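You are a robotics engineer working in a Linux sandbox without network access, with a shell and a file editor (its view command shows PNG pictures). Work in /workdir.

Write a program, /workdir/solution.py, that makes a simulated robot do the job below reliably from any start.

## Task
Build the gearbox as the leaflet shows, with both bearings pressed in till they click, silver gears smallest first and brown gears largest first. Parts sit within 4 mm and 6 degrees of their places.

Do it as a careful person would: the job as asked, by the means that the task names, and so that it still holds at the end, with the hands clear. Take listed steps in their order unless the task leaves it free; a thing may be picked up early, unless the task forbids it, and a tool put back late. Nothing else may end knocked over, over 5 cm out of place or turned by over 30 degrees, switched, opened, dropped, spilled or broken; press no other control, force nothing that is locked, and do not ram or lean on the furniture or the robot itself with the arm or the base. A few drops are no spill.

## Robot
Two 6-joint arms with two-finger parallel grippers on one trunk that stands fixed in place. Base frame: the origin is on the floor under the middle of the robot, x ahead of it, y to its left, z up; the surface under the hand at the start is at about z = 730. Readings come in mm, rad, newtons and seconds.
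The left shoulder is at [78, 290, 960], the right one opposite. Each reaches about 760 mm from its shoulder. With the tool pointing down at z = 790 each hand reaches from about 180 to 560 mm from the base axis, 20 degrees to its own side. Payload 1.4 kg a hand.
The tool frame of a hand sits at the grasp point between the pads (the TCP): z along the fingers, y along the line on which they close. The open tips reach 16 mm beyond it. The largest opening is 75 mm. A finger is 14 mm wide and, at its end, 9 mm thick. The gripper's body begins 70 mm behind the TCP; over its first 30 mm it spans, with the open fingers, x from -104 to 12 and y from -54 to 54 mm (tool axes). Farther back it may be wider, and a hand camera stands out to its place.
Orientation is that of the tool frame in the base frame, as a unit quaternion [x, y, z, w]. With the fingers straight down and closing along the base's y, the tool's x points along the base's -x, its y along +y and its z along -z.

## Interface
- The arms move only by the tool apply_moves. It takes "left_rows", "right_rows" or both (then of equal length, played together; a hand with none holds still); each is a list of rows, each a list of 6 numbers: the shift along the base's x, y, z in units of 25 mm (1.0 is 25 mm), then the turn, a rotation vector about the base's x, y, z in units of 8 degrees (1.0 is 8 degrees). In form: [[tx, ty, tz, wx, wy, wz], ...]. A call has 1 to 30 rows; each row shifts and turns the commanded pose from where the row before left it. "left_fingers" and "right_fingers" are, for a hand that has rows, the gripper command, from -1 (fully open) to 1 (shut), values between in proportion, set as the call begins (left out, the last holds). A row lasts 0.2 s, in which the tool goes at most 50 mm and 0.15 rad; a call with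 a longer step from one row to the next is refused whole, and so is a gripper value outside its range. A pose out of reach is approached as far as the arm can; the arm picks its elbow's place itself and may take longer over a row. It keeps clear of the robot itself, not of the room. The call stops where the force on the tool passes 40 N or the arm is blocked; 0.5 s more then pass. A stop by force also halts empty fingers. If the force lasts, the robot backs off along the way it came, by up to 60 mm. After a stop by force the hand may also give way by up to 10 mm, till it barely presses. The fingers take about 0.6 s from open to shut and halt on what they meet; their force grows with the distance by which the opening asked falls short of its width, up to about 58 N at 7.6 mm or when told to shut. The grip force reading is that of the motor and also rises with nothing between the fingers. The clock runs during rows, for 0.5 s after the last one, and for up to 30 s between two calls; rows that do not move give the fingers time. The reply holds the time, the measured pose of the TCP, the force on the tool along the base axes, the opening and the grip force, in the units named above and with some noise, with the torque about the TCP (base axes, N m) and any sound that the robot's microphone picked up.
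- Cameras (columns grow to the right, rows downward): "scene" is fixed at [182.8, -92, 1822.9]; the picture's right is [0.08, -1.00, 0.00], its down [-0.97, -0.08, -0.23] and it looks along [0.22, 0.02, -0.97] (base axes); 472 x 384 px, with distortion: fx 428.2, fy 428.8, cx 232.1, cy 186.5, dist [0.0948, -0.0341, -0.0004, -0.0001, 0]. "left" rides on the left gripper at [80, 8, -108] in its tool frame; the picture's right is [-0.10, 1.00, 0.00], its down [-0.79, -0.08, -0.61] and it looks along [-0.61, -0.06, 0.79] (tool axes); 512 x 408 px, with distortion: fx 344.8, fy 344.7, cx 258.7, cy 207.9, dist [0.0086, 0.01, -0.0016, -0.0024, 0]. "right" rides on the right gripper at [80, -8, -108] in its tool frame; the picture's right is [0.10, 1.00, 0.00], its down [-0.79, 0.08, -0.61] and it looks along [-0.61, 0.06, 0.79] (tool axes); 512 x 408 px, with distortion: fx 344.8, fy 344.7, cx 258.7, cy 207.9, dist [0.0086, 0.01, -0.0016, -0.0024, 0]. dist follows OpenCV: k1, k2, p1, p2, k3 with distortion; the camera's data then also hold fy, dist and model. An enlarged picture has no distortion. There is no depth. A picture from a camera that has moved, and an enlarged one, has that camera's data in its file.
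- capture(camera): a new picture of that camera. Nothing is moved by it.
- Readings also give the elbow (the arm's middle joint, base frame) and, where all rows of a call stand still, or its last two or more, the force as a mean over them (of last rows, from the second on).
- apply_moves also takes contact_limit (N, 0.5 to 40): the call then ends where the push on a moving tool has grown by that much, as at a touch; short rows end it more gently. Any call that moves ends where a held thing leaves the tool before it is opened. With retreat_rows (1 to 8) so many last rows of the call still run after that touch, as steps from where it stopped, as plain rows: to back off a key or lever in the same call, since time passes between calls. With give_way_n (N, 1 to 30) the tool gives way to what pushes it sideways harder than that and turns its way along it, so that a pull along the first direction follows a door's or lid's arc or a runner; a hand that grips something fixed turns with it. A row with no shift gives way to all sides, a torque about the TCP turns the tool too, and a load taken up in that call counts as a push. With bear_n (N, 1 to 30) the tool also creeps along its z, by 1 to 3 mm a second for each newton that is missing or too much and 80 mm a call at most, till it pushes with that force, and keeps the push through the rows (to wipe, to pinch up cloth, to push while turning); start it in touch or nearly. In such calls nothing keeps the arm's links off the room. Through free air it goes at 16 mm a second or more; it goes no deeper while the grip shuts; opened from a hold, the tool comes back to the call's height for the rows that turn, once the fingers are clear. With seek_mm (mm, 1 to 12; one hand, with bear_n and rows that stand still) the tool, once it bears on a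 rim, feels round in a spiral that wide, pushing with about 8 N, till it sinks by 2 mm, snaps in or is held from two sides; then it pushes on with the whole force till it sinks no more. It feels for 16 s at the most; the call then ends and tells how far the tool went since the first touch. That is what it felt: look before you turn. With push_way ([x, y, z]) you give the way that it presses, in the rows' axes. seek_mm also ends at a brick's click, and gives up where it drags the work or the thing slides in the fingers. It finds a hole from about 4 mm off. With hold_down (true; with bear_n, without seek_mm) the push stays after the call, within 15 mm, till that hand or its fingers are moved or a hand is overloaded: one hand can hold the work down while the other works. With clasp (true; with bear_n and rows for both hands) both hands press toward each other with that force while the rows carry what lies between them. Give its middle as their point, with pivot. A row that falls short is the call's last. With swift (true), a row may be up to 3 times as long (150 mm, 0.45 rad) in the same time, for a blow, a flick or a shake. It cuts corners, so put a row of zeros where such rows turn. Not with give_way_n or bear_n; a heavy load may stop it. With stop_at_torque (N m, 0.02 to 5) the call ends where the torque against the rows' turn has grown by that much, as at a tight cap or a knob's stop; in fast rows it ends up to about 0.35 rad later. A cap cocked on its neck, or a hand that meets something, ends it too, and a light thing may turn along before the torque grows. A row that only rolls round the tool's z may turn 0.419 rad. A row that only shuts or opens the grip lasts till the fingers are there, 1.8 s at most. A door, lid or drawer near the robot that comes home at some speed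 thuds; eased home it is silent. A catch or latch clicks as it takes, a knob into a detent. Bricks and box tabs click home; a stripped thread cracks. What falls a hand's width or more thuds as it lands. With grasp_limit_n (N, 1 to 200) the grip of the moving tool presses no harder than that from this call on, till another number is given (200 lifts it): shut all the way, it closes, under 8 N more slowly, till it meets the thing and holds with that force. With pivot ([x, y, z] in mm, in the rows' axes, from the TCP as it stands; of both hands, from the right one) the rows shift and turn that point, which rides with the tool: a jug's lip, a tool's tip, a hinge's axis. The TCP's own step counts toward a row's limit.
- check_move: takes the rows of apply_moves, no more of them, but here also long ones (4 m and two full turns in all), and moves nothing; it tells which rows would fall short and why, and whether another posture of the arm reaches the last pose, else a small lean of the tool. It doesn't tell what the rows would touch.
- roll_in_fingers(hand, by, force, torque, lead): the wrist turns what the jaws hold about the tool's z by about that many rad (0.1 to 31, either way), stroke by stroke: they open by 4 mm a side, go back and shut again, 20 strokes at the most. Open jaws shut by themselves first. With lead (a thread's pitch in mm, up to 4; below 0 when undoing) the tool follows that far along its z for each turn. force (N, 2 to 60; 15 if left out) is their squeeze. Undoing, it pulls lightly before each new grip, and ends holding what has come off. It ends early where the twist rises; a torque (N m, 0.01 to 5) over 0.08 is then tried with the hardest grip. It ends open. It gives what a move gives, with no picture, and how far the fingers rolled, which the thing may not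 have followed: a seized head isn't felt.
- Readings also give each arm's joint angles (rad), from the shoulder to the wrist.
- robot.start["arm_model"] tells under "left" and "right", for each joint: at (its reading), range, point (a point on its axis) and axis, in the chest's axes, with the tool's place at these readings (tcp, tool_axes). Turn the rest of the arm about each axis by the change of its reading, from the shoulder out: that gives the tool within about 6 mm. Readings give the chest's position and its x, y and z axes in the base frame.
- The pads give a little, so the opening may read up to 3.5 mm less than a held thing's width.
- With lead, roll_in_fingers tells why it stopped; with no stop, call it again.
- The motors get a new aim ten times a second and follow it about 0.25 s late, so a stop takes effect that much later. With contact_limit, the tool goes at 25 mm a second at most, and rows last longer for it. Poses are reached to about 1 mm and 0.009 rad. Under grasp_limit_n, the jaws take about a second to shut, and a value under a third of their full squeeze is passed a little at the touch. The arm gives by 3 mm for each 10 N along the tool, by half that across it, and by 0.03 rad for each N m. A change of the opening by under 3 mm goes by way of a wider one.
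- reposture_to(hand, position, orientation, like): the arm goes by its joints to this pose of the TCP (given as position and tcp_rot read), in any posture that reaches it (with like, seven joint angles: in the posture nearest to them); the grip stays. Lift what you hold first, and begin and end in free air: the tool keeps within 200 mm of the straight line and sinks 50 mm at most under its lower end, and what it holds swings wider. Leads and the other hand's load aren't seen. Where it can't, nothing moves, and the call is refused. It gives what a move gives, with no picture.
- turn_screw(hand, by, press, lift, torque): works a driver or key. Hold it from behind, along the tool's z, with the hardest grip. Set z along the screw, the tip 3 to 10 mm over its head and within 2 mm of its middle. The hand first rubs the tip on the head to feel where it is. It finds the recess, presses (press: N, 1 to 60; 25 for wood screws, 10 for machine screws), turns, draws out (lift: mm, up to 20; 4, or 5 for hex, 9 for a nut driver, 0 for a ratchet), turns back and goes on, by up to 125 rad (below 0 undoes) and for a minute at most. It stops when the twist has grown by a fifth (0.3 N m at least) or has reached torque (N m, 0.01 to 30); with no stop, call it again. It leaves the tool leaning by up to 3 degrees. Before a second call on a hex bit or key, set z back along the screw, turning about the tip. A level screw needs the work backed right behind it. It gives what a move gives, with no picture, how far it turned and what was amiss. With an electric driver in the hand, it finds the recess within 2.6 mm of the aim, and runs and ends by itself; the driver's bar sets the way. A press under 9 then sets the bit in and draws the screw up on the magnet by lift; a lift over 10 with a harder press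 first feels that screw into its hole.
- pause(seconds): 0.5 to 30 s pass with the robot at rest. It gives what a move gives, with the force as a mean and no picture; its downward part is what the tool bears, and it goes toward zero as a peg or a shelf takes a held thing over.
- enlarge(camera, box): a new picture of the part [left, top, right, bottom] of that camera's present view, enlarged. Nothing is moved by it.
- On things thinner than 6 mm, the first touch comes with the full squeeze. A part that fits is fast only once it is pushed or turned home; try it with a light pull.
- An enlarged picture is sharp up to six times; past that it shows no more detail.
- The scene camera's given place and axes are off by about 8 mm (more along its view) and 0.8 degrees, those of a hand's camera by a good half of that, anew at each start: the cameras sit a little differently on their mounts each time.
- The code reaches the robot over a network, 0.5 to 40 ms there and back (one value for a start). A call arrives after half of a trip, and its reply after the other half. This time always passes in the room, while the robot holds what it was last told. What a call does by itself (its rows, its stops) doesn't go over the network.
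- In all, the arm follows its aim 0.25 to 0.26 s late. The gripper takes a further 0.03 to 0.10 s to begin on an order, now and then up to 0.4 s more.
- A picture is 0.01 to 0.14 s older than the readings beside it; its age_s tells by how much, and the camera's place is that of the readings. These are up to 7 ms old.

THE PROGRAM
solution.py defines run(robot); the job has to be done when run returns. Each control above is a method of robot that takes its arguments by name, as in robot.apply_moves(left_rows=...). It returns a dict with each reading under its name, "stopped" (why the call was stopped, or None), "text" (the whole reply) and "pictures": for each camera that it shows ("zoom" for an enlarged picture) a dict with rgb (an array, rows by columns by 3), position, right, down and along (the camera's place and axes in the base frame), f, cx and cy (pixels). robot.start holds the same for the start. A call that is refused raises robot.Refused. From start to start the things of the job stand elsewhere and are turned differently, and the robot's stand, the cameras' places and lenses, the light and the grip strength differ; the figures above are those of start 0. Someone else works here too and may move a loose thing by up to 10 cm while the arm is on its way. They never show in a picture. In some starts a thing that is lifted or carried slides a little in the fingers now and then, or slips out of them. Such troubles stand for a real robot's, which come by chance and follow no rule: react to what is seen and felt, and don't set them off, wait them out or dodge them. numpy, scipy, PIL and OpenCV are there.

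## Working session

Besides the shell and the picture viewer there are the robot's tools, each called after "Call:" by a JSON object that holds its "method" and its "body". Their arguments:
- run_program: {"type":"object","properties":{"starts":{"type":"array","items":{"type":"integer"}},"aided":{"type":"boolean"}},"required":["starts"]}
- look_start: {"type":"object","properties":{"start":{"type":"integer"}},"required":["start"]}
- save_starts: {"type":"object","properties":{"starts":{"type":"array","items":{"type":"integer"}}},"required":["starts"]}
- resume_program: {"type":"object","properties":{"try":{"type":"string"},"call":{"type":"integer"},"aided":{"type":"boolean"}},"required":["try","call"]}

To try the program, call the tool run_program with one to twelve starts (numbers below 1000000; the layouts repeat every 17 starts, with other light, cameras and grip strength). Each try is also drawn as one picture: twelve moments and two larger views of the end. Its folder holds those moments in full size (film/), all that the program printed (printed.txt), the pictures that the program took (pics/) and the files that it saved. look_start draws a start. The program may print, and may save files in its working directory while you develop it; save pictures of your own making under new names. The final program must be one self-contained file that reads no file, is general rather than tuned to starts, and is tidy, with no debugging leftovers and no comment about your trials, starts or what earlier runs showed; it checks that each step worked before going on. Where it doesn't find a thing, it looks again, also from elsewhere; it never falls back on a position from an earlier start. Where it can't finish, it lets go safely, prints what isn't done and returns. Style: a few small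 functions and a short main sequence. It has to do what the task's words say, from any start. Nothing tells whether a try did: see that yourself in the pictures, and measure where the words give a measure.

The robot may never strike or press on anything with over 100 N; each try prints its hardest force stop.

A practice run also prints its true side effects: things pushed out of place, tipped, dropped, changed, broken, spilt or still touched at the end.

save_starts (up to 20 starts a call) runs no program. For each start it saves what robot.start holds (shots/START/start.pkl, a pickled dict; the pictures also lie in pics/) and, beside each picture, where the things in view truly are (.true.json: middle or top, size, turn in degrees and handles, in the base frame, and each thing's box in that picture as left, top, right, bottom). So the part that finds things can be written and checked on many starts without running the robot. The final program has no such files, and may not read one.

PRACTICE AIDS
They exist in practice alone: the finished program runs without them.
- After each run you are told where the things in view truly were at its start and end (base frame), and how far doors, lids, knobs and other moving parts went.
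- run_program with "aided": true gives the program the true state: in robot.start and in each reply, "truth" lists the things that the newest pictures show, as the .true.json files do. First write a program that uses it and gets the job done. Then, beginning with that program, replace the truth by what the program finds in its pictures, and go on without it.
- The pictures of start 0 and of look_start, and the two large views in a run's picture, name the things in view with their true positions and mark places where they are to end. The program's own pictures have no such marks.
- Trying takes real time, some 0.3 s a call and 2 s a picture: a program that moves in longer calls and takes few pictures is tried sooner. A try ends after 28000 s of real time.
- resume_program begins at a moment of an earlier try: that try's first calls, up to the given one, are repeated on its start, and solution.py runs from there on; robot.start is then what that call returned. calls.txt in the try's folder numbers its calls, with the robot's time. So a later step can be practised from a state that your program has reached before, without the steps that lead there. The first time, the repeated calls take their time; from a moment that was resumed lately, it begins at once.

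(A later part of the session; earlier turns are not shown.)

```bash
cd /workdir; cat src/e_bench.py src/f_plan.py
```

```text
# ---------------------------------------------------------------- what is on the table

GRID = np.array([[1.0, 0, 0], [0, 1, 700], [0, 0, 1]])      # from the table's x and y to a map's pixels
GRID_SIZE = (1100, 1400)
GRID_X, GRID_Y = np.meshgrid(*(np.arange(GRID_SIZE[axis], dtype=np.float32) - GRID[axis, 2] for axis in (0, 1)))


def map_values(image, points):
    u, v = np.moveaxis(points[..., :2] + GRID[:2, 2] + 0.5, -1, 0).astype(int)
    return image[v.clip(0, GRID_SIZE[1] - 1), u.clip(0, GRID_SIZE[0] - 1)]


def footprint(lump):
    return cv2.convexHull(np.round(lump[:, :2] + GRID[:2, 2]).astype(np.int32))


class Bench:
    """The arms, and what they have seen of the housing, the parts and the table."""

    def __init__(self, robot):
        self.arms = [Arm(robot, "left"), Arm(robot, "right")]
        self.busy = self.arms[0]
        self.housing, self.parts = Housing(), leaflet_parts()
        self.clutter = np.ones(GRID_SIZE[::-1], np.float32)

    def use(self, arm):
        """Makes room for this arm."""
        for other in self.arms:
            if other is not arm:
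                other.park()
        self.busy = arm
        return arm

    def nearest_arm(self, point):
        return self.use(min(self.arms, key=lambda arm: norm(point - arm.base)))

    def seat(self, part):
        return self.housing.pose @ part.seat

    def stack(self, y):
        """The parts on the axis at this y of the housing that are in it, from the bottom up."""
        return [part for part in self.parts if part.seat[1, 3] == y and (part.fitted or part.placed)]

    def loose(self):
        """Whether there is a bearing in the housing that has not clicked, or has popped out since."""
        return sum(arm.clicks for arm in self.arms) < sum(part.fitted or part.placed for part in self.parts[:2])

    def next_part(self):
        waiting = [part for part in self.parts if part.in_the_way] + [part for part in self.parts if not part.fitted]
        return self.busy.held or next(iter(waiting), None)

    def off_seat(self, part):
        """How far from its place the part was last seen: under 1 it sits, under 4 it is nearly in.
        It can't lie too deep, so that counts for little."""
        x, y, z = part.place - carry(self.seat(part), part.middle)
        return max(norm((x, y, max(z, z / 3))) / 3, tilt_of(part.pose) / 5)

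    def may_rest(self, part, points, floor):
        """Whether the points lie where the parts are laid out or may have rolled to or,
        for a raised floor, over the housing."""
        x, y, _ = np.moveaxis(points - self.housing.pose[:3, 3], -1, 0)
        if floor:
            return (abs(x) < 85) & (abs(y) < 125)
        return (-200 < x) & (x < 325) & (abs(y) < 430 + 50 * part.strayed) & ((abs(x) > 45) | (abs(y) > 90))

    def face(self, arm, point, distance, swing=0.0, pitch=0.0):
        """Brings the arm's camera before the point, or as near there as it gets."""
        tools, cost = self.use(arm).view_poses(point, distance, swing, pitch)
        if self.housing.pose is not None:
            x, y, z = np.moveaxis(carry(tools, np.vstack(hand_lumps(75))), -1, 0)
            cost += 10 * (self.housing.fence(x, y, 20) - z).max(1).clip(0, 100)
        try:
            arm.travel(tools[cost.argmin()])
        except Setback as setback:
            print(f"Looking from here, as {setback}.")

    def look(self, arm, thing=None, margin=0.0, width=100, placed=None):
        """A picture round the thing, in which the hand and what is built up above the thing don't count."""
        points = None if thing is None else carry(thing.pose if placed is None else placed, thing.hull)
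        if margin:
            points = np.vstack([points + margin * step for step in np.vstack([np.eye(3), -np.eye(3)])])
        view = arm.look(points, width)
        level = np.vstack(thing.lumps())[:, 2].max() if thing in self.parts else TABLE
        built = [lump for part in self.parts if part.fitted and part is not thing for lump in part.lumps()]
        built += self.housing.lumps() if thing in self.parts else []
        above = [np.maximum(lump, (-1e4, -1e4, level)) for lump in built if lump[:, 2].max() > level + 3]
        view.hide(arm.lumps() + above)
        return view

    def sight_housing(self, arm, slack, expected=None):
        """Looks at the housing and corrects the arm's readings by it. Tells whether it was seen."""
        housing, bar = self.housing, self.housing.good - 0.1 * (expected is None)
        expected = housing.pose if expected is None else expected
        view = self.look(arm, housing, slack, placed=expected)
        housing.seen_from(carry(inv(expected), view.eye))
        score, seen = view.follow(housing, expected, slack)
        if score > bar:
            housing.pose = pose(np.r_[seen[:2, 3], TABLE]) if housing.pose is None else housing.pose
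            arm.learn(housing.pose @ inv(seen) @ arm.tool)
        return score > bar

    def find_housing(self, arm):
        """Searches for the housing from one place after another, and checks a find from close up."""
        for x, y in ((400, 0), (340, 100), (460, -100), (460, 100), (340, -100), (400, 0)):
            point = np.array([x, y, TABLE]) if self.housing.pose is None else self.housing.place
            self.face(arm, point, 420, y / 10)
            if arm.gauged or arm.gauge_fingers():
                self.housing.seen_from(1e4 * UP)
                if any(self.sight_housing(arm, 6, seen) for _, seen in arm.look(None, 510).search(self.housing)):
                    return self.calibrate(arm)
        raise Setback(f"the {arm.name} hand's camera did not find the housing and its own fingers")

    def calibrate(self, arm):
        """Sights the housing in several postures, so that the arm's errors show."""
        for distance, swing, pitch in ((320, 0, 0), (260, 45, 0), (260, 35, 30), (260, -35, 30), (260, -45, 0)):
            self.face(arm, self.housing.place, distance, swing * arm.side, pitch)
            self.sight_housing(arm, 15)

    def track(self, arm, part, slack, grace=0.13):
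        """Looks closely at the part where it should be, and tells whether it is there."""
        view = self.look(arm, part, slack + 6)
        score, seen = view.follow(part, part.pose, slack)
        expected = [part.place] + ([carry(self.seat(part), part.middle)] if part.placed else [])
        near = norm(carry(seen, part.middle) - expected, axis=1).min() < slack + 3
        if view.believes(part, score + grace * near, seen) and part.clearance(seen) > -24:
            part.pose, part.score = part.steadied(seen, np.eye(4)), score
            return True
        return False

    def scan(self, arm, view, parts, lead=0.0):
        """Searches the picture for these parts. A find at a new place is checked from close up,
        and has to lead the old one's score by so much."""
        anywhere = (0, 10, 30, 55, 80) if self.parts[2].fitted else (0, 10, 30)
        laid_out = (0, 0, 0) if len(parts) < 4 else (0,)
        finds = [(score, part, seen) for part in parts
                 for score, seen in view.search(part, self.may_rest, anywhere if part.strayed else laid_out)]
        for score, part, seen in sorted(finds, key=lambda find: -find[0]):
            middle, before = carry(seen, part.middle), (part.pose, part.score)
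            bar = 0 if part.pose is None else part.score + lead
            rivals = [other for other in self.parts + [self.housing] * isinstance(part, Shaft)
                      if other is not part and other.pose is not None and view.in_line(middle, other)]
            same = part.pose is not None and norm(part.place - middle) < 30 and tilt_of(inv(part.pose) @ seen) < 25
            beaten = any(score < (part.good + 0.07 if part.strayed else rival.score) for rival in rivals)
            if part not in parts or beaten:
                continue
            if part.pose is not None and score < max(part.good, 0 if same else part.score - 0.15):
                continue
            part.pose = seen
            if not (same and not part.doubtful or self.track(arm, part, 3, 0) and part.score > bar):
                part.pose, part.score = before
                continue
            parts = [other for other in parts if other is not part]
            for rival in rivals:
                if not rival.fitted and norm(rival.place - middle) < 0.7 * (rival.radius + part.radius):
                    rival.pose = None

    def note_clutter(self, view, middle, radius):
        """Enters the picture's strong edges round this point in the map of the table."""
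        to_picture = (view.lens @ inv(view.camera) @ pose((0, 0, TABLE + 6)))[:, [0, 1, 3]] @ inv(GRID)
        layers = np.dstack([cv2.GaussianBlur(view.field[..., 2] ** 10 * view.shown, (0, 0), 1), view.shown])
        layers = cv2.warpPerspective(layers, to_picture, GRID_SIZE, flags=cv2.INTER_LINEAR | cv2.WARP_INVERSE_MAP)
        fresh = (layers[..., 1] > 0.9) & (np.hypot(GRID_X - middle[0], GRID_Y - middle[1]) < radius)
        self.clutter[fresh] = cv2.dilate(layers[..., 0], np.ones((5, 5)))[fresh]

    def clear_round(self, part):
        """Takes the part's own edges off the map, and draws straight rims on where it hides them."""
        own = np.zeros_like(self.clutter)
        for lump in part.lumps():
            cv2.fillConvexPoly(own, footprint(lump), 1)
        own = cv2.dilate(own, cv2.getStructuringElement(cv2.MORPH_ELLIPSE, (13, 13))) > 0
        self.clutter[own] = 0
        left, top = np.maximum(part.place[:2] + GRID[:2, 2] - 130, 0).astype(int)
        window = np.s_[top:top + 260, left:left + 260]
        patch = self.clutter[window].copy()
        for end in np.round(20 * circle(1, 0, 72)[:36, :2]).astype(int):
            stroke = cv2.line(np.zeros((41, 41), np.uint8), 20 - end, 20 + end, 1)
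            rims = cv2.dilate(cv2.erode(patch, stroke), stroke, iterations=2)
            self.clutter[window] = np.maximum(self.clutter[window], rims * own[window])

    def outlooks(self, near):
        """Points of the table to look at, each with the distance, swing and pitch; first those round this place."""
        if near is not None:
            yield from ((np.r_[near[:2], TABLE + 10], 280, *angle) for angle in ((0, 0), (50, 25), (-50, 25), (0, 30)))
        for shift, *angle in ((0, 0, 0), (-60, 40, 0), (45, -40, 0), (20, 0, 25)):
            cells = [self.housing.pose[:3, 3] + (x + shift, y * side + shift * side / 2, 0) for side in (1, -1)
                     for x, y in ((-60, 90), (-60, 270), (90, 270), (240, 270), (240, 90), (90, 90))]
            for cell in cells if near is None else sorted(cells, key=lambda cell: norm(cell - near)):
                yield cell, 340, *angle

    def survey(self, wanted, near=None, least=0):
        """Looks over the table from at least so many places, till the wanted parts are found."""
        for count, (point, distance, swing, pitch) in enumerate(self.outlooks(near)):
            bar = 0.06 if count < 2 * least else -1
            if count >= least and all(part.pose is not None and part.score > part.good + bar for part in wanted):
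                return
            arm = self.nearest_arm(point)
            self.face(arm, point, distance, swing * arm.side, pitch)
            view = self.look(arm, width=300)
            self.note_clutter(view, point, 160)
            view.hide(arm.lumps())
            alike = [part.colour for part in wanted if part.strayed]
            self.scan(arm, view, [part for part in self.parts if part.pose is None or part in wanted and part.doubtful
                                  or part.colour in alike and not part.fitted])

    def find_again(self, part):
        """Looks for a part that has gone: in its seat, if it may have fallen there, and all over the table."""
        if part.last_place is not None and norm((part.last_place - self.seat(part)[:3, 3])[:2]) < 30:
            part.pose = self.seat(part)
            self.face(self.busy, part.place, 250)
            if self.sight_housing(self.busy, 12) and self.track(self.busy, part, 25):
                part.placed = True
                return
            part.pose = None
        self.survey([part], part.last_place, least=part.steps // 2)
        if part.pose is None:
            raise GiveUp(f"the {part.name} was not found")
        part.placed = self.off_seat(part) < 4


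# ---------------------------------------------------------------- planning

# Distances from a thing, each with the price of coming that close.
MARGINS = ((0, HOPELESS), (2, 15), (4, 6), (8, 2), (16, 1), (28, 0.5))
# Styles of taking a part: the price, the play of the open fingers, their skew, and whether they grip high up.
STYLES = ((0, 14, 0, False), (6, 7, 0, False), (10, 12, 8, False), (10, 12, -8, False),
          (16, 12, 0, True), (20, 7, 0, True), (24, 10, 8, True), (24, 10, -8, True))


def skin(corners, step):
    """Points all over the surface of a lump of eight corners."""
    points = np.reshape(corners, (2, 2, 2, 3)).astype(float)
    for axis in range(3):
        first, last = np.moveaxis(points, axis, 0)
        points = np.moveaxis(np.linspace(first, last, int(norm(last - first, axis=-1).max() / step) + 2), 0, axis)
    outer = np.ones(points.shape[:3], bool)
    outer[1:-1, 1:-1, 1:-1] = False
    return points[outer]


def hand_points(opening):
    """Points on the fingers and their way in, the gripper's body and its camera, in the tool frame."""
    way_in = [(x, side * (opening / 2 - 4), 16) for x in (-6, 0, 6) for side in (1, -1)]
    return np.vstack([skin(lump, step) for lump, step in zip(hand_lumps(opening), [7] * 4 + [11] * 4)] + [way_in])


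def raised(tools, height):
    return pose(np.multiply.outer(height, (0, 0, 1))) @ tools


def aloft(arm, tools, points):
    """The poses, raised till the points are at a safe height, and drawn back as suits the arm and its camera."""
    lift = np.maximum(SAFE - carry(tools, points)[..., 2].min(-1, keepdims=True), 0)
    back, inward = tools[..., :3, 2] * (-1, -1, 0), unit((arm.base - tools[..., :3, 3]) * (1, 1, 0))
    options = np.array([pose(lift * ((0, 0, 1) + slope * back) + pull * inward) @ tools
                        for pull in (0, 20, 40, 60) for slope in (0.8, 0.4, 0)])
    best = np.maximum(arm.strain(options), 0.6).argmin(0)
    return np.take_along_axis(options, best[None, ..., None, None], 0)[0]


class Relief:
    """Height maps of all that the hand must not touch, grown by each of the margins."""

    def __init__(self, bench, but, later=False):
        """With later, it is as it will be when the turn of the part that is left out has come."""
        lumps = bench.housing.lumps()
        for index, part in enumerate(bench.parts):
            placed = bench.seat(part) if later and index < bench.parts.index(but) else part.pose
            if part is not but and placed is not None:
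                lumps += [carry(placed, lump) for lump in part.body()]
                if isinstance(part, Shaft) and placed is part.pose and not part.fitted:     # it topples at a touch
                    lumps.append(carry(placed, circle(8, part.height + 12, 8)[:, :3]))
        lumps.sort(key=lambda lump: lump[:, 2].max())
        self.maps, self.clutter = [], bench.clutter
        farthest = abs(but.place - bench.housing.place)[1] + 40 if but.strayed else 0
        for margin, _ in MARGINS:
            self.maps.append(bench.housing.fence(GRID_X, GRID_Y, margin, farthest))
            for lump in lumps:
                cv2.fillConvexPoly(self.maps[-1], footprint(lump), lump[:, 2].max())
                cv2.polylines(self.maps[-1], [footprint(lump)], True, lump[:, 2].max(), 2 * margin + 1)

    def cost(self, points):
        """For each set of points, how close it comes to things, and how cluttered the table is under it."""
        close = sum(price * (points[..., 2] < map_values(heights, points)).any(-1)
                    for heights, (_, price) in zip(self.maps, MARGINS))
        low = np.clip((TABLE + 30 - points[..., 2]) / 20, 0, 1)
        return close + 10 * (map_values(self.clutter, points) * low).max(-1)


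def strain_cost(arm, tools, rise):
    """How hard it is for the arm to reach the poses, and to rise from them by so much."""
    strain = np.maximum(arm.strain(tools), arm.strain(raised(tools, rise)))
    return 30 * np.maximum(strain - 0.3, 0) ** 2 + 1.5 * strain + HOPELESS * (strain > 1)


def effort(arm, relief, tools, opening, rise):
    """The cost of coming down on each pose from so much above it."""
    cost = strain_cost(arm, tools, rise)
    able, points = cost < HOPELESS, hand_points(opening)
    if able.any():
        near = raised(tools[able], rise)
        high = aloft(arm, near, points[::5])
        between = 0.6 * near + 0.4 * high
        on_fingers = points[:, 2] > -62
        cost[able] += sum(relief.cost(carry(tools[able], points[share])) for share in (~on_fingers, on_fingers))
        cost[able] += 0.3 * relief.cost(carry(between, points[::2]))
        cost[able] += HOPELESS * (np.maximum(arm.strain(high), arm.strain(between)) > 1)
    return cost


def seat_effort(bench, arm, relief, part, holds):
    """For each hold, the least cost of taking the part to its seat, and the pose it then has there."""
    seats = bench.seat(part) @ turn("z", np.arange(0, 360, 10 if part.round else 180))
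    tools = raised(seats[:, None] @ holds, part.lowered)
    cost = effort(arm, relief, tools, part.width + 8, part.entry - part.lowered)
    blind = part.measure(holds)[0] > 44        # the camera would not see the housing
    return cost.min(0) + part.hold_cost(holds) + HOPELESS * blind, seats[cost.argmin(0)]


def onward_cost(bench, arm, relief, part, detour):
    """For each way of holding the part, the cost of taking it to its seat, or of setting it down to take it anew."""
    holds = part.holds()[0]
    return np.minimum(seat_effort(bench, arm, relief, part, holds)[0], detour * (1 + part.hold_cost(holds) / 50))


def plan_pick(bench, part, later=False):
    """The best way to take the part: its cost, the arm, the tool's pose in the part's frame and the fingers' play."""
    relief, plans = Relief(bench, part, later), []
    onward = [onward_cost(bench, arm, relief, part, part.detour) for arm in bench.arms]
    for price, play, skew, high in STYLES:
        if any(plan[0] < price for plan in plans):
            break
        holds = part.holds(skew=skew)
        tools = raised(part.pose, max(-part.clearance(part.pose), 0) + high * part.spare) @ holds
        price += tilt_of(tools @ DOWN) / 30
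        for tool in part.tried:
            price += 10 * np.exp(-(angle_between(tools, tool) / 25) ** 2 - (norm(part.place - tool[:3, 3]) / 60) ** 2)
        for arm, rest in zip(bench.arms, onward):
            cost = effort(arm, relief, tools, part.width + play, part.rise(part.pose))
            cost += price + rest + angle_between(tools, arm.tool) / 60
            plans.append((cost.min(), arm, holds.reshape(-1, 4, 4)[cost.argmin()], play))
    return min(plans, key=lambda plan: plan[0])


def plan_retake(bench, part, places):
    """For each of these poses of the part, the least cost of taking it there and onward, and the tool's pose."""
    relief, holds, costs, tools = Relief(bench, part, True), part.holds(), [], []
    under_table = carry(places[0] @ holds, hand_points(part.width + 14)[::3])[..., 2].min(-1) < TABLE
    holds, under_table = (values[::3 if part.round else 1] for values in (holds, under_table))
    for arm in bench.arms:
        onward = onward_cost(bench, arm, relief, part, 30) + HOPELESS * under_table
        for best in np.argsort(onward, axis=None)[:8]:
            tools.append(places @ holds.reshape(-1, 4, 4)[best])
            costs.append(onward.flat[best] + strain_cost(arm, tools[-1], 30))
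    return np.min(costs, 0).clip(0, 90), np.array(tools)[np.argmin(costs, 0), np.arange(len(places))]


def plan_spot(bench, arm, part, laid):
    """The cost and the tool's pose of setting the held part down at the best free place, to be taken again there."""
    relief = Relief(bench, part)
    room = cv2.distanceTransform(((bench.clutter < 0.3) & (relief.maps[0] <= TABLE)).astype(np.uint8), cv2.DIST_L2, 5)
    _, fields, sizes, _ = cv2.connectedComponentsWithStats((room > 8).astype(np.uint8))
    room *= (sizes[:, -1] > 20000)[fields]      # a small field is the top of something
    spots = bench.housing.pose[:3, 3] + [(x, y, 0) for x in range(-80, 240, 16) for y in range(-320, 340, 16)]
    spots = spots[np.argsort(-map_values(room, spots))[:300]]
    places = (pose(spots)[:, None] @ turn("z", np.arange(0, 360, 20)) @ laid).reshape(-1, 4, 4)
    grips, hand = turn("z", np.arange(0, 360, 5)) @ inv(arm.grip), hand_points(part.width + 14)
    cost, again = plan_retake(bench, part, places)
    for points in (carry(places, part.hull[::3]), carry(again, hand[::9])):
        cost += np.maximum(28 - (map_values(room, points) + (points[..., 2] - TABLE - 25).clip(0)).min(1), 0) ** 2 / 25
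    tools = places @ (grips[(laid @ grips)[:, 2, 2].argmin()] if part.round else grips[0])
    drop = max(TABLE - carry(tools[0], hand)[:, 2].min() - 2, 0)     # where the hand would meet the table first
    tools = raised(tools, drop + 3)
    best = np.argsort(cost + strain_cost(arm, tools, 30) + 3 * RANDOM.random(len(cost)))[:500]
    cost = cost[best] + effort(arm, relief, tools[best], part.width + 14, 30) + drop ** 2 / 4
    cost += Relief(bench, part, True).cost(carry(again[best], hand)).clip(0, 30)
    return cost.min(), raised(tools[best[cost.argmin()]], -3)
```

```bash
cd /workdir; cat src/g_skills.py; cat dev/mk.py dev/x_drop.py dev/x_log.py
```

```text
# ---------------------------------------------------------------- handling a part

def steer(arm, aim, points, tolerance, tries=5):
    """Looks and moves in turn till these points of the tool are over those of the pose that aim gives.
    Tells how far off it ends."""
    for done in range(tries + 1):
        goal = aim()
        shifts, angle = carry(goal, points) - carry(arm.tool, points), angle_between(goal, arm.tool)
        off = max(norm(shifts[:, :2], axis=1).max(), abs(shifts[:, 2].mean()) - 2.5, angle / 1.5)
        if off < tolerance * (1 + 0.15 * done) or done == tries:
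            return off
        arm.nudge(goal, exact=True)


def load_points(arm):
    """Points on the hand and on what it holds, in the tool frame."""
    return np.vstack([hand_points(arm.opening)] + arm.held_lumps(np.eye(4)))


def rise_clear(arm):
    """Goes straight up as far as the arm easily can, then back to a safe height."""
    points = load_points(arm)
    lack = SAFE - carry(arm.tool, points)[:, 2].min()
    if lack > 8:
        heights = np.linspace(np.clip(lack - 70, 0, 22), lack, 20)
        arm.move(raised(arm.tool, heights[arm.strain(raised(arm.tool, heights)) < 0.7].max(initial=heights[0])), 0.3)
        arm.travel(aloft(arm, arm.tool, points), 0.6)


def come_over(bench, arm, goal, rise):
    """Travels to the safe height over the goal."""
    if not bench.use(arm).travel(aloft(arm, raised(goal, rise), load_points(arm)), 0.6 if arm.held else 1.0):
        raise Setback(f"the {arm.name} arm did not get where it was sent")


def look_over(bench, arm, part):
    """Brings the map up to date round the part, which may have been moved."""
    face = (turn("z", -heading(part.place - arm.base)) @ part.pose)[:3, 2]
    steep = part.shade > 0 and tilt_of(part.pose) > 35
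    bench.face(arm, part.place, 230, steep * np.clip(heading(-face), -80, 80), steep * 25)
    if norm(part.place - bench.housing.place) < 190:
        bench.sight_housing(arm, 15)
    if not bench.track(arm, part, 18):
        raise Lost(part)
    view = bench.look(arm, part, 90)
    view.hide(arm.lumps() + part.lumps())
    bench.scan(arm, view, [other for other in bench.parts if other is not part and not other.fitted], -0.1)
    if part.pose is None:
        raise Lost(part)
    bench.note_clutter(view, part.place, part.size + 70)
    bench.clear_round(part)


def reach_for(bench, arm, part, hold, play):
    """Steers the open fingers down to their hold on the part."""
    like, rise = part.pose, part.rise(part.pose)

    def aim(height, slack=5):
        if arm.sees(part, part.pose) and not bench.track(arm, part, slack):
            if height and arm.sees(part, part.pose, -0.05) and len(part.tried) < 3:
                raise Lost(part)
        return raised(part.turned_like(part.pose, like) @ hold, height)

    arm.nudge(raised(like @ hold, rise + 16), exact=True)
    arm.nudge(aim(rise, 10), exact=True)
    if steer(arm, lambda: aim(rise), TIPS, play / 7) > 5:
        raise Setback(f"the hand did not get over the {part.name}")
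    miss = (part.turned_like(part.pose, like) @ hold - arm.tool)[:3, 3]
    for grace in (0, 0, part.spare, part.spare + 1):
        arm.nudge(pose(miss) @ arm.tool)
        miss = (aim(0) - arm.tool)[:3, 3]
        if abs(miss[2]) < max(part.leeway, grace + 1) and norm(miss[:2]) < 3 + grace / 2:
            return
        if arm.bears and miss[2] < -part.spare - 3:
            break
        miss *= 0.8
    raise Setback(f"the fingers did not get down round the {part.name}")


def draw_in(bench, part):
    """Drags a part that lies too far out a little closer. The open hand lies on its side, one fingertip in the bore."""
    arm = bench.nearest_arm(part.place)
    out = unit((part.place - arm.base) * (1, 1, 0))
    grips = np.array([turn("z", heading(out)) @ turn("y", -pitch) @ turn("z", 90 * side) @ DOWN
                      @ pose((0, -39 * side, -16)) for pitch in range(30, 66, 2) for side in (1, -1)])

    def aim(height):
        return pose(carry(part.pose, (0, 0, part.height + height)) + 2 * out)

    costs = effort(arm, Relief(bench, part), aim(-5) @ grips, 70, 20) + tilt_of(grips @ DOWN) / 3
    grip = grips[costs.argmin()]
    come_over(bench, arm, aim(0) @ grip, 20)
    arm.open(75)
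    for height in (36, 12, 12):
        arm.nudge(aim(height) @ grip, exact=True)
        bench.track(arm, part, 6)
    arm.touch_down((aim(-4) @ grip)[2, 3])
    arm.send([np.r_[-2 * out, 0, 0, 0]] * 20, bear_n=2, push_way=[0, 0, -1])
    part.pose = pose(-20 * out) @ part.pose
    rise_clear(arm)


def pick(bench, part):
    """Takes the part and lifts it."""
    arm = plan_pick(bench, part)[1]
    look_over(bench, arm, part)
    cost, arm, hold, play = plan_pick(bench, part)
    far = min(norm((part.place - arm.base)[:2]) for arm in bench.arms) > 640
    flat_ring = isinstance(part, (Gear, Bearing)) and tilt_of(part.pose) < 15
    if far and flat_ring and (cost > HOPELESS or arm.strain(part.pose @ hold) > 0.7):
        return draw_in(bench, part)
    part.tried.append(part.pose @ hold)
    if cost > HOPELESS or len(part.tried) % 5 == 0:
        part.forget()
        raise Setback(f"the {part.name} can't be taken as it seems to lie")
    come_over(bench, arm, part.pose @ hold, part.rise(part.pose))
    arm.open(part.width + play)
    reach_for(bench, arm, part, hold, play)
    arm.shut(part)
    part.tried.pop()
    rise_clear(arm)


def check_hold(arm):
    """Finds how the part sits in the fingers, unless it is out of view or a shaft that points away from the camera.
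    Tells whether all is well."""
    part = arm.held
    end_on = isinstance(part, Shaft) and -65 < part.measure(inv(arm.grip))[0] < 0
    if end_on or not arm.sees(part, arm.tool @ arm.grip):
        return True
    view = arm.look(np.vstack(arm.held_lumps(arm.tool)), 200)
    view.hide([])
    for slack in (4, 15, 25):
        expected = arm.tool @ arm.grip
        score, seen = view.follow(part, expected, slack)
        if view.believes(part, score + 0.13, seen):
            arm.grip = inv(arm.tool) @ part.steadied(seen, expected)
            return True
    return False


def gauged(bench, arm, goal):
    """Hands the goal back once the housing has shown where the tool truly is."""
    if not any(bench.sight_housing(arm, slack) for slack in (4, 12, 20)):
        raise Setback("lost sight of the housing")
    return goal


def lower(bench, arm, part, seated, width):
    """Lowers the part from over its seat, feeling round for it if need be. Tells whether it is caught there."""
    def miss():
        goal = gauged(bench, arm, seated)
        return (carry(arm.tool @ arm.grip, part.guides) - carry(goal @ arm.grip, part.guides)).mean(0)

    height = part.lowered if isinstance(part, Gear) else -6
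    arm.nudge(raised(arm.tool, seated[2, 3] + height - arm.tool[2, 3]), limit=13)
    offset = miss()
    if isinstance(part, Bearing) or offset[2] > part.caught:
        arm.bear_down(15, seek_mm=width)
        offset = miss()
    return offset[2] < part.caught and norm(offset[:2]) < (2.2 if isinstance(part, Bearing) else 5)


def place(bench, arm, part, like):
    """Takes the held part to its seat, and lets go once it is caught there."""
    def over_seat(height):
        return raised(part.turned_like(bench.seat(part), like) @ inv(arm.grip), height)

    come_over(bench, arm, over_seat(0), part.entry)
    arm.nudge(over_seat(part.entry + (4 if bench.sight_housing(arm, 10) else 14)), exact=True)
    for width in (6, 9, 9):
        check_hold(arm)
        if steer(arm, lambda: gauged(bench, arm, over_seat(part.entry)), carry(arm.grip, part.guides), 0.9, 6) > 4:
            continue
        if lower(bench, arm, part, over_seat(0), width):
            arm.open(part.width + 8)
            part.placed = True
            return rise_clear(arm)
        arm.move(raised(arm.tool, (over_seat(part.entry + 8) - arm.tool)[2, 3]), 0.2)
    for below in bench.stack(part.seat[1, 3])[-1:]:
        below.fitted, below.placed = False, True
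    raise Setback(f"the {part.name} did not go in")


def set_down(bench, arm):
    """Puts the held part on a free spot of the table."""
    part = arm.held
    plans = [plan_spot(bench, arm, part, laid) for laid in part.lays(part.measure(inv(arm.grip))[0])]
    cost, goal = min(plans, key=lambda plan: plan[0])
    if cost > HOPELESS:
        raise Setback(f"there is no room to set the {part.name} down")
    cv2.fillConvexPoly(bench.clutter, footprint(np.vstack(arm.held_lumps(goal))), 1)
    come_over(bench, arm, goal, 30)
    arm.nudge(raised(goal, 28))
    arm.nudge(raised(goal, 14), exact=True)
    arm.touch_down(goal[2, 3])
    if (arm.tool - goal)[2, 3] > 16:
        raise Setback(f"the {part.name} did not get down to the table")
    arm.open(part.width + 14)
    if part.odd_tilt(part.pose) > 22:
        part.forget()
    rise_clear(arm)


def deliver(bench, arm, part):
    """Takes the held part to its seat or, if its turn has not come or the hold is no good, to the table."""
    if not arm.spoilt:
        arm.spoilt, part.in_the_way = True, False
        if not check_hold(arm):
            raise Setback(f"can't tell how the {part.name} sits in the fingers")
        if not all(other.fitted for other in bench.parts[:bench.parts.index(part)]):
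            return set_down(bench, arm)
        cost, seats = seat_effort(bench, arm, Relief(bench, part), part, inv(arm.grip)[None])
        if cost[0] < part.detour + 8:
            return place(bench, arm, part, seats[0])
    part.detour = min(2 * part.detour, 60)
    set_down(bench, arm)


def press(bench, arm, part, force):
    """Pushes on a bearing with both fingertips, one of them on its high side, or on the top of its shaft."""
    opening = 1.3 * part.radius if isinstance(part, Bearing) else 0
    tools = bench.seat(part) @ part.holds(part.height + part.depth).reshape(-1, 4, 4)
    cost = effort(arm, Relief(bench, part), raised(tools, 1), opening, 10) + (tilt_of(tools @ DOWN) / 10) ** 2
    cost += angle_between(tools, arm.tool) / 30 + 60 * abs(tools[:, :2, 0] @ part.pose[:2, 2])
    goal = raised(tools[cost.argmin()], 14)
    come_over(bench, arm, goal, 0)
    arm.open(opening)
    arm.nudge(goal, exact=True)
    steer(arm, lambda: gauged(bench, arm, goal), TIPS, 1.5)
    clicks = arm.clicks
    arm.nudge(raised(arm.tool, -24), limit=12)
    if arm.clicks <= clicks:
        arm.bear_down(force)
    rise_clear(arm)


def inspect(bench, part):
    """Looks how the part lies in the housing, if need be from several sides. Tells how far off it is."""
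    arm, offs = bench.busy, []
    for swing in (None, 0, 40, -40):
        if swing is not None:
            bench.face(arm, part.place, 230, swing)
        if bench.sight_housing(arm, 10) and (bench.track(arm, part, 8) or bench.track(arm, part, 20)):
            offs.append(bench.off_seat(part))
            if offs[-1] < 1 or offs[-1] > 1.6 or len(offs) == 2:
                return offs[-1]
    raise Lost(part)


def make_fast(bench, part):
    """Sees that the part sits, and presses the bearings till each has clicked, this part's first."""
    off = inspect(bench, part)
    if off < 4 and bench.loose():
        y = part.seat[1, 3] or bench.parts[0].seat[1, 3]
        for force in (20, 30):
            for pressed in bench.stack(y)[:2][-1:] + bench.stack(-y)[:2][-1:]:
                if bench.loose():
                    press(bench, bench.busy, pressed, force)
        off = inspect(bench, part)
    part.fitted = off < 1 and not (isinstance(part, Bearing) and bench.loose() and part.steps < 12)
    part.placed = False


def recover(bench, part, setback):
    """Takes note of a part that has gone, and brings the hand to a safe height."""
    for _ in range(3):
        print(f"Trying again: {setback}.")
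        if isinstance(setback, Lost):
            part.forget()
        try:
            bench.busy.rest(1.0)
            return rise_clear(bench.busy)
        except Setback as further:
            setback = further
    raise GiveUp(f"the {bench.busy.name} arm is stuck")


def shut_in(bench, part):
    """Whether the part could be taken now, but hardly once the gearbox has grown."""
    if part.pose is None or norm(part.place - bench.housing.place) > 220:
        return False
    later = plan_pick(bench, part, later=True)[0]
    return later > 25 and later > plan_pick(bench, part)[0] + 3


def work_on(bench, part):
    """Does what the part needs next."""
    part.steps += 1
    if part.steps > 36:
        raise GiveUp(f"the {part.name} could not be brought to its place")
    try:
        if bench.busy.held:
            deliver(bench, bench.busy, part)
        elif part.pose is None:
            bench.find_again(part)
        elif part.placed:
            make_fast(bench, part)
        else:
            pick(bench, part)
    except Setback as setback:
        recover(bench, part, setback)


def withdraw(bench):
    """Sets down what a hand still holds, and takes both hands out of the way."""
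    for arm in bench.arms:
        for _ in range(3):
            try:
                rise_clear(arm)
                if arm.held:
                    set_down(bench, arm)
                arm.park()
                break
            except (Setback, GiveUp, arm.robot.Refused) as setback:
                print(f"The {arm.name} hand is not yet out of the way, as {setback}.")


def build(bench):
    """Finds the housing and the parts, notes which must be moved early, and fits one after the other."""
    for arm in bench.arms:
        bench.find_housing(arm)
    bench.survey(bench.parts, least=12)
    for part in bench.parts[3:]:
        part.in_the_way = shut_in(bench, part)
    while part := bench.next_part():
        work_on(bench, part)


def run(robot):
    bench = Bench(robot)
    try:
        build(bench)
        print("The gearbox is built" + (", but a bearing would not click." if bench.loose() else "."))
    except (GiveUp, Setback, robot.Refused) as reason:
        missing = ", ".join(part.name for part in bench.parts if not part.fitted)
        print(f"Stopped, as {reason}. Not built in: {missing}.")
    finally:
        withdraw(bench)
import glob,sys
src=''.join(open(f).read() for f in sorted(glob.glob('/workdir/src/[a-y]_*.py')))
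for f in sys.argv[1:]: src+='\n\n'+open(f).read()
open('/workdir/solution.py','w').write(src.rstrip('\n')+'\n'); compile(src,'s','exec'); print(src.count('\n'),'lines')
# ---- practice only: lets parts fall on the way to the seat
_DR=np.random.default_rng(); _S['drops']={}; DROP_P=.3; DROP_BRIDGE=3
_place0=place
def place(bench,arm,part,like):
    n=_S['drops'].get(part.name,0); _S['drops'][part.name]=n+1
    if (n<DROP_BRIDGE if part.name=='bridge' else n<1 and _DR.random()<DROP_P): _S['drop']=_DR.uniform(10,130)
    _place0(bench,arm,part,like)
_send0=Arm.send
def _dsend(arm,rows,**o):
    d=_S.pop('drop',None)
    if d is None or not arm.held: return _send0(arm,rows,**o)
    rows=np.array(rows,float); rest=norm(np.cumsum(rows[::-1,:2],0)[::-1],axis=1); k=int(np.argmin(abs(rest-d))); part=arm.held
    if k: _send0(arm,rows[:k])
    _log('DROP',part.name,carry(arm.tool@arm.grip,part.middle)-_S['bench'].housing.pose[:3,3])
    part.pose,arm.held=arm.tool@arm.grip,None
    _send0(arm,rows[k:],**{arm.name+'_fingers':max(1-(part.width+14)/37.5,-1)}); part.pose=arm.tool@arm.grip
    arm.open(part.width+14); part.steps=max(part.steps-6,1)*(part.name=='bridge') or part.steps
    raise Lost(part)
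Arm.send=_dsend
# ---- development logging (not part of the final program)
import pickle as _pk, time as _t, os as _os, builtins as _b, traceback as _tb
cv2.setNumThreads(1); np.set_printoptions(precision=1,suppress=True,linewidth=200)
_out=open('log.txt','w'); _os.makedirs('v',exist_ok=True); _S=dict(n=0,t=0,calls=0,bench=None)
def _log(*a): _b.print('%6.1f'%_S['t'],*a,file=_out,flush=True)
def print(*a): _log('PRINT',*a)
def _wrap(owner,name,before=None,after=None):
    f=owner[name] if isinstance(owner,dict) else getattr(owner,name)
    def g(*a,**k):
        if before: before(*a,**k)
        r=f(*a,**k)
        if after: after(r,*a,**k)
        return r
    owner.__setitem__(name,g) if isinstance(owner,dict) else setattr(owner,name,g)
def _look(v,arm,*a,**k):
    _S['n']+=1; v.n=_S['n']
    _pk.dump(dict(jpg=cv2.imencode('.jpg',v.rgb,[1,95])[1],f=v.f,cx=v.lens[0,2],cy=v.lens[1,2],camera=v.camera,tool=arm.tool,w=arm.opening,h=arm.name),open('v/%d.pkl'%v.n,'wb'))
_wrap(Arm,'look',after=_look)
def _follow(r,v,th,placed,slack):
    _pk.dump((th.name,r[1],placed,r[0],slack,np.packbits(v.shown>0)),open('v/%d.fit'%v.n,'wb'))
    _log('  see#%d'%v.n,th.name,'%.2f'%r[0],'c%.1f'%v.colour_share(th,r[1][None])[0],carry(r[1],th.middle),'d',carry(r[1],th.middle)-carry(placed,th.middle),'tilt %.1f'%tilt_of(r[1]))
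_wrap(View,'follow',after=_follow)
def _send(r,arm,rows,**o):
    p=arm.reply; _S['t']=p['time']; rows=np.array(rows,float); extra=[l for l in p['text'].split('\n') if not l.startswith(('time','left','right','chest','stopped','picture')) and ':' in l and 'head pan' not in l or 'seek' in l]
    _log(' ',arm.name[0],'rows',len(rows),rows.sum(0),o or '','->',arm.tool[:3,3],'F',np.array(p[arm.name+'_force']),'w',arm.opening,'s%.2f'%arm.strain(arm.tool),('STOP '+r.split(': ',1)[-1][:32]) if r else '',*extra)
def _noted(r,arm,reply):
    if 'heard' in reply['text']: _log('SOUND',reply['text'].partition('heard:')[2].partition('\n')[0],'clicks',arm.clicks)
_wrap(Arm,'note',after=_noted)
_wrap(Arm,'send',after=_send)
_G=globals()
def _plan(r,bench,part,*a,**k):
    T=part.pose@r[2]; _log(' plan',part.name,'cost %.1f'%r[0],r[1].name,'slant %.0f'%np.degrees(np.arctan2(-r[2][2,0],-r[2][2,2])),'off %.0f'%part.measure(r[2])[1],'pitch %.0f'%(180-tilt_of(T)),'head %.0f'%heading(-T[:3,0]),'skew %.0f'%np.degrees(r[2][2,1]),'play',r[3],'at',part.place)
_wrap(_G,'plan_pick',after=_plan)
_wrap(_G,'steer',after=lambda r,*a,**k:_log(' steer off %.2f'%r))
_wrap(_G,'inspect',after=lambda r,b,p:_log(' MISFIT',p.name,r<1,p.place-carry(b.seat(p),p.middle),'%.1f'%tilt_of(p.pose)))
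def _gauge(r,b,arm,*a):
    if arm.held and r:
        T=arm.tool@arm.grip; S=arm.held.turned_like(b.seat(arm.held),T); _log('   err',(carry(T,arm.held.guides)-carry(S,arm.held.guides)).ravel(),'tilt %.1f'%tilt_of(T))
_wrap(Bench,'sight_housing',after=_gauge)
_wrap(_G,'check_hold',after=lambda r,arm,*a:_log(' hold',arm.held.name,carry(arm.grip,(0,0,arm.held.grip_height)),'slant %.1f side %.1f'%(arm.held.measure(inv(arm.grip))[0],np.degrees(arm.grip[1,2])),'w',arm.opening))
for _n in('pick','place','press','set_down','draw_in','inspect','deliver','make_fast'):
    if _n in _G: _wrap(_G,_n,before=lambda *a,_n=_n,**k:_log('==',_n,*[x.name for x in a if hasattr(x,'name')],'calls',_S['calls']))
_wrap(Bench,'survey',before=lambda *a,**k:_log('== survey'),after=lambda r,b,*a,**k:_log(' map','; '.join(f"{p.name} {None if p.pose is None else np.round(p.place).astype(int)} {p.score:.2f}" for p in b.parts if not p.fitted)))
_wrap(Bench,'__init__',after=lambda r,b,*a:_S.update(bench=b))
class _Counter:
    def __init__(s,r): s._r=r
    def __getattr__(s,n):
        f=getattr(s._r,n)
        if not callable(f) or isinstance(f,type): return f
        def g(*a,**k): _S['calls']+=1; r=f(*a,**k); _S['rt']=r.get('time',_S.get('rt')); return r
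        return g
def _save(bench,*a,**k):
    th=lambda p:{k:v for k,v in p.__dict__.items() if k in('pose','score','last_place','placed','fitted','tried','detour','in_the_way','steps')}
    ar=lambda a:{k:(v.name if k=='held' and v else v) for k,v in a.__dict__.items() if k not in('robot','reply')}
    _os.makedirs('st',exist_ok=True)
    _pk.dump(dict(parts=[th(p) for p in bench.parts],housing=bench.housing.pose,arms=[ar(a) for a in bench.arms],busy=bench.busy.name,clutter=cv2.imencode('.png',(bench.clutter*255).astype(np.uint8))[1]),open('st/%d_%.1f.pkl'%(_S['calls'],_S['rt']),'wb'))
for _n in('pick','deliver','make_fast'): _wrap(_G,_n,before=_save)
_binit=Bench.__init__
def _resume(b,robot):
    if robot.start['time']<1: return _binit(b,robot)
    import glob
    f=sorted(glob.glob('/workdir/runs/*_start%s*/st/*_%.1f.pkl'%(_os.getcwd().split('start')[-1].split('_')[0].split('/')[0] if 'start' in _os.getcwd() else '',robot.start['time'])))[-1]; D=_pk.load(open(f,'rb')); _log('RESUME',f); _S['resumed']=1
    b.housing,b.parts=Housing(),leaflet_parts(); b.housing.pose=D['housing']; b.arms=[]; b.clutter=cv2.imdecode(D['clutter'],0).astype(np.float32)/255
    for p,d in zip(b.parts,D['parts']): p.__dict__.update(d)
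    for d in D['arms']:
        a=Arm.__new__(Arm); a.__dict__.update(d); a.robot=robot; a.clicks=d.get('clicks',OLD_CLICKS*(a.name=='left')); a.held={p.name:p for p in b.parts}.get(a.held); b.arms.append(a)
    r=robot.pause(seconds=.5); _S['calls']+=int(f.split('/')[-1].split('_')[0])
    for a in b.arms: a.note(r)
    b.busy=[a for a in b.arms if a.name==D['busy']][0]; _S['bench']=b; _fh,_sv=b.find_housing,b.survey
    b.find_housing=lambda arm:None; b.survey=lambda w,*a:None if w is b.parts else _sv(w,*a)
Bench.__init__=_resume
_work=work_on
def work_on(bench,part):
    _work(bench,part)
    if part.name==STOP_AFTER and part.fitted: raise GiveUp('dev stop')
STOP_AFTER=None; OLD_CLICKS=0
_si=shut_in
def shut_in(b,p): return p.in_the_way if _S.get('resumed') else _si(b,p)
_run=run
def run(robot):
    t=_t.time()
    try: _run(_Counter(robot))
    except Exception: _log(_tb.format_exc()); _b.print('CRASH')
    b=_S['bench']; _b.print('fitted',sum(p.fitted for p in b.parts),'loose',b.loose()); _log('END real %.0f'%(_t.time()-t),'cpu %.0f'%_t.process_time(),'calls',_S['calls'],'fitted',sum(p.fitted for p in b.parts),'clicks',sum(a.clicks for a in b.arms),'housing',b.housing.pose[:3,3]); cv2.imwrite('clutter.png',(b.clutter*255).astype(np.uint8))
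_wrap(View,"search",after=lambda r,v,th,*a,**k:r and getattr(th,"strayed",False) and _log("  find#%d"%v.n,th.name,' | '.join('%.2f %s t%.0f'%(s,carry(T,th.middle).round(),tilt_of(T)) for s,T in r[:3])))
def _hump(arm,target,pace=1.0,dip=0):
    st=arm.strain(arm.arc(target,dip,20))
    if dip or st.max()>max(st[0],st[-1],.55)+.05: _log('HUMP %.2f %.2f %.2f'%(st[0],st.max(),st[-1]),'dip',dip)
_wrap(Arm,'move',before=_hump)
```

```bash
cd /workdir/dev; cat d11.py; cat ed.py; cat ov.sh tl.sh; cat lv.py; time python3 d11.py 043_start110 252 256 254; time python3 d11.py 044_start151 253
```

```text
from lib import *
from multiprocessing import Pool
def one(c):
    run,n,seed=c; global RANDOM; RANDOM=np.random.default_rng(seed)
    import lib; lib.RANDOM=RANDOM
    e=pickle.load(open(f'/workdir/runs/{run}/v/{n}.pkl','rb')); v=unpack(e)
    th=leaflet_parts()[10]; th.last_place=np.zeros(3); s=f'{run} {n}'; t=time.time()
    b=Bench.__new__(Bench); b.housing=Housing(); b.housing.pose=pickle.load(open(sorted(glob.glob(f'/workdir/runs/{run}/st/*'))[-1],'rb'))['housing']
    F=v.search(th,b.may_rest,floors=(0,10,30,55,80))
    s+=' %.0fs '%(time.time()-t)+' | '.join('%.2f %s t%.0f'%(sc,carry(T,th.middle).round(),tilt_of(T)) for sc,T in F[:3])+' n=%d'%len(F)
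    im=draw(v,th,F[0][1]) if F else draw(v,None,None); cv2.putText(im,str(n),(3,14),0,.5,(0,255,255),1)
    return s,im
if __name__=='__main__':
    with Pool(2) as p: R=p.map(one,[(sys.argv[1],int(n),s) for n in sys.argv[2:] for s in (1,2)])
    for s,_ in R: print(s)
    tile([im for _,im in R],'/workdir/dev/t.png',4,.7)
def sub(f,a,b,n=1):
    p=[g for g in __import__('glob').glob('/workdir/src/'+f+'_*.py')][0] if len(f)==1 else f
    s=open(p).read(); assert a in s,(f,a); open(p,'w').write(s.replace(a,b) if n==0 else s.replace(a,b,n))
def func(f,name,new):
    """replace a whole function/method"""
    import re
    p=[g for g in __import__('glob').glob('/workdir/src/'+f+'_*.py')][0]; s=open(p).read()
    m=re.search(r'^( *)def '+name+r'\(',s,re.M); ind=m[1]
    e=re.search(r'\n+(?= {0,%d}\S)'%len(ind),s[m.end():]); end=m.end()+e.start() if e else len(s.rstrip('\n'))
    if new.strip(): s=s[:m.start()]+new.strip('\n')+s[end:]
    else: s=s[:m.start()].rstrip('\n')+s[end:]
    open(p,'w').write(s)
#!/bin/bash
# ov.sh RUN: troubles and end of each log
for d in /workdir/runs/$1*; do echo "## $(basename $d)"; grep -E "PRINT|END|Error|== (set_down|survey|draw_in)|MISFIT.*False" $d/log.txt | sed -e 's/  */ /g' -e 's/PRINT //' -e 's/Trying again: //' | cut -c1-150 | head -${2:-14}; done
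#!/bin/bash
# tl.sh RUN from to [all]: the log between two times
f=$(ls -d /workdir/runs/$1* | tail -1)/log.txt
awk -v a=$2 -v b=$3 -v all=$4 '$1>=a && $1<=b && (all || !(/ rows /&&!/\{/&&!/STOP/))' $f | sed -e "s/{'contact_limit': \([0-9]*\)}/L\1/" -e "s/'push_way': \[0, 0, -1\]//" -e 's/\[0. 0. 0. 0. 0. 0.\]//' -e "s/the [a-z]* tool went since the first touch/went/" -e "s/{'[a-z]*_fingers': \(-*[0-9]*\.*[0-9]\{0,2\}\)[0-9]*}/fingers \1/" -e 's/  */ /g' -e 's/\[ /[/g' -e 's/the force on the tool changed by/force/' | cut -c1-200
from lib import *
import os
run=sorted(glob.glob('/workdir/runs/'+sys.argv[1]+'*'))[-1]; P={p.name:p for p in leaflet_parts()+[Housing()]}; ims=[]
args=[a for a in sys.argv[2:] if '=' not in a]; opt=dict(a.split('=') for a in sys.argv[2:] if '=' in a); S=float(opt.get('z',1))
for n in args:
    raw=n.endswith('r'); n=n.rstrip('r')
    v=unpack(pickle.load(open(f'{run}/v/{n}.pkl','rb'))); im=draw(v,None,None,S); tag=n
    if os.path.exists(f'{run}/v/{n}.fit') and not raw:
        name,T,T0,sc,slack,sh=pickle.load(open(f'{run}/v/{n}.fit','rb')); draw(v,P[name],T,S,(0,255,0),im); tag+=f' {name} {sc:.2f}'
        v.shown=np.unpackbits(sh)[:v.shown.size].reshape(v.shown.shape); shade(v,im)
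    cv2.putText(im,tag,(3,14),0,.5,(0,255,255),1); ims.append(im)
tile(ims,'/workdir/dev/t.png',int(opt.get('c',3)),float(opt.get('s',1)))
043_start110 252 13s 0.85 [ 392. -106.  770.] t88 | 0.48 [ 350. -121.  773.] t93 n=2
043_start110 252 13s 0.84 [ 392. -106.  770.] t88 | 0.46 [ 350. -121.  773.] t95 | 0.45 [ 350. -118.  769.] t79 n=3
043_start110 256 12s 0.82 [ 398. -102.  760.] t90 | 0.63 [ 391. -107.  772.] t88 | 0.53 [ 389. -110.  780.] t98 n=4
043_start110 256 11s 0.88 [ 398. -102.  760.] t90 | 0.64 [ 392. -107.  771.] t87 | 0.49 [ 362. -112.  749.] t90 n=4
043_start110 254 11s  n=0
043_start110 254 11s  n=0
044_start151 253 12s 0.91 [ 334. -108.  768.] t87 | 0.87 [ 334. -107.  767.] t96 | 0.67 [ 300. -131.  750.] t85 n=7
044_start151 253 12s 0.91 [ 334. -108.  768.] t94 | 0.63 [383. -74. 777.] t99 | 0.61 [ 296. -133.  762.] t85 n=4
real	0m36.912s
user	1m11.408s
sys	0m0.764s

real	0m12.589s
user	0m24.183s
sys	0m0.375s
```

```bash
cd /workdir/dev; python3 d11.py 044_start151 257 272 286 296 306 253
```

```text
044_start151 257 4s  n=0
044_start151 257 4s  n=0
044_start151 272 10s  n=0
044_start151 272 11s  n=0
044_start151 286 4s  n=0
044_start151 286 4s  n=0
044_start151 296 4s  n=0
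044_start151 296 4s  n=0
044_start151 306 4s  n=0
044_start151 306 4s  n=0
044_start151 253 9s 0.91 [ 334. -108.  768.] t87 | 0.87 [ 334. -107.  767.] t96 | 0.67 [ 300. -131.  750.] t85 n=7
044_start151 253 8s 0.91 [ 334. -108.  768.] t94 | 0.63 [383. -74. 777.] t99 | 0.61 [ 296. -133.  762.] t85 n=4
```

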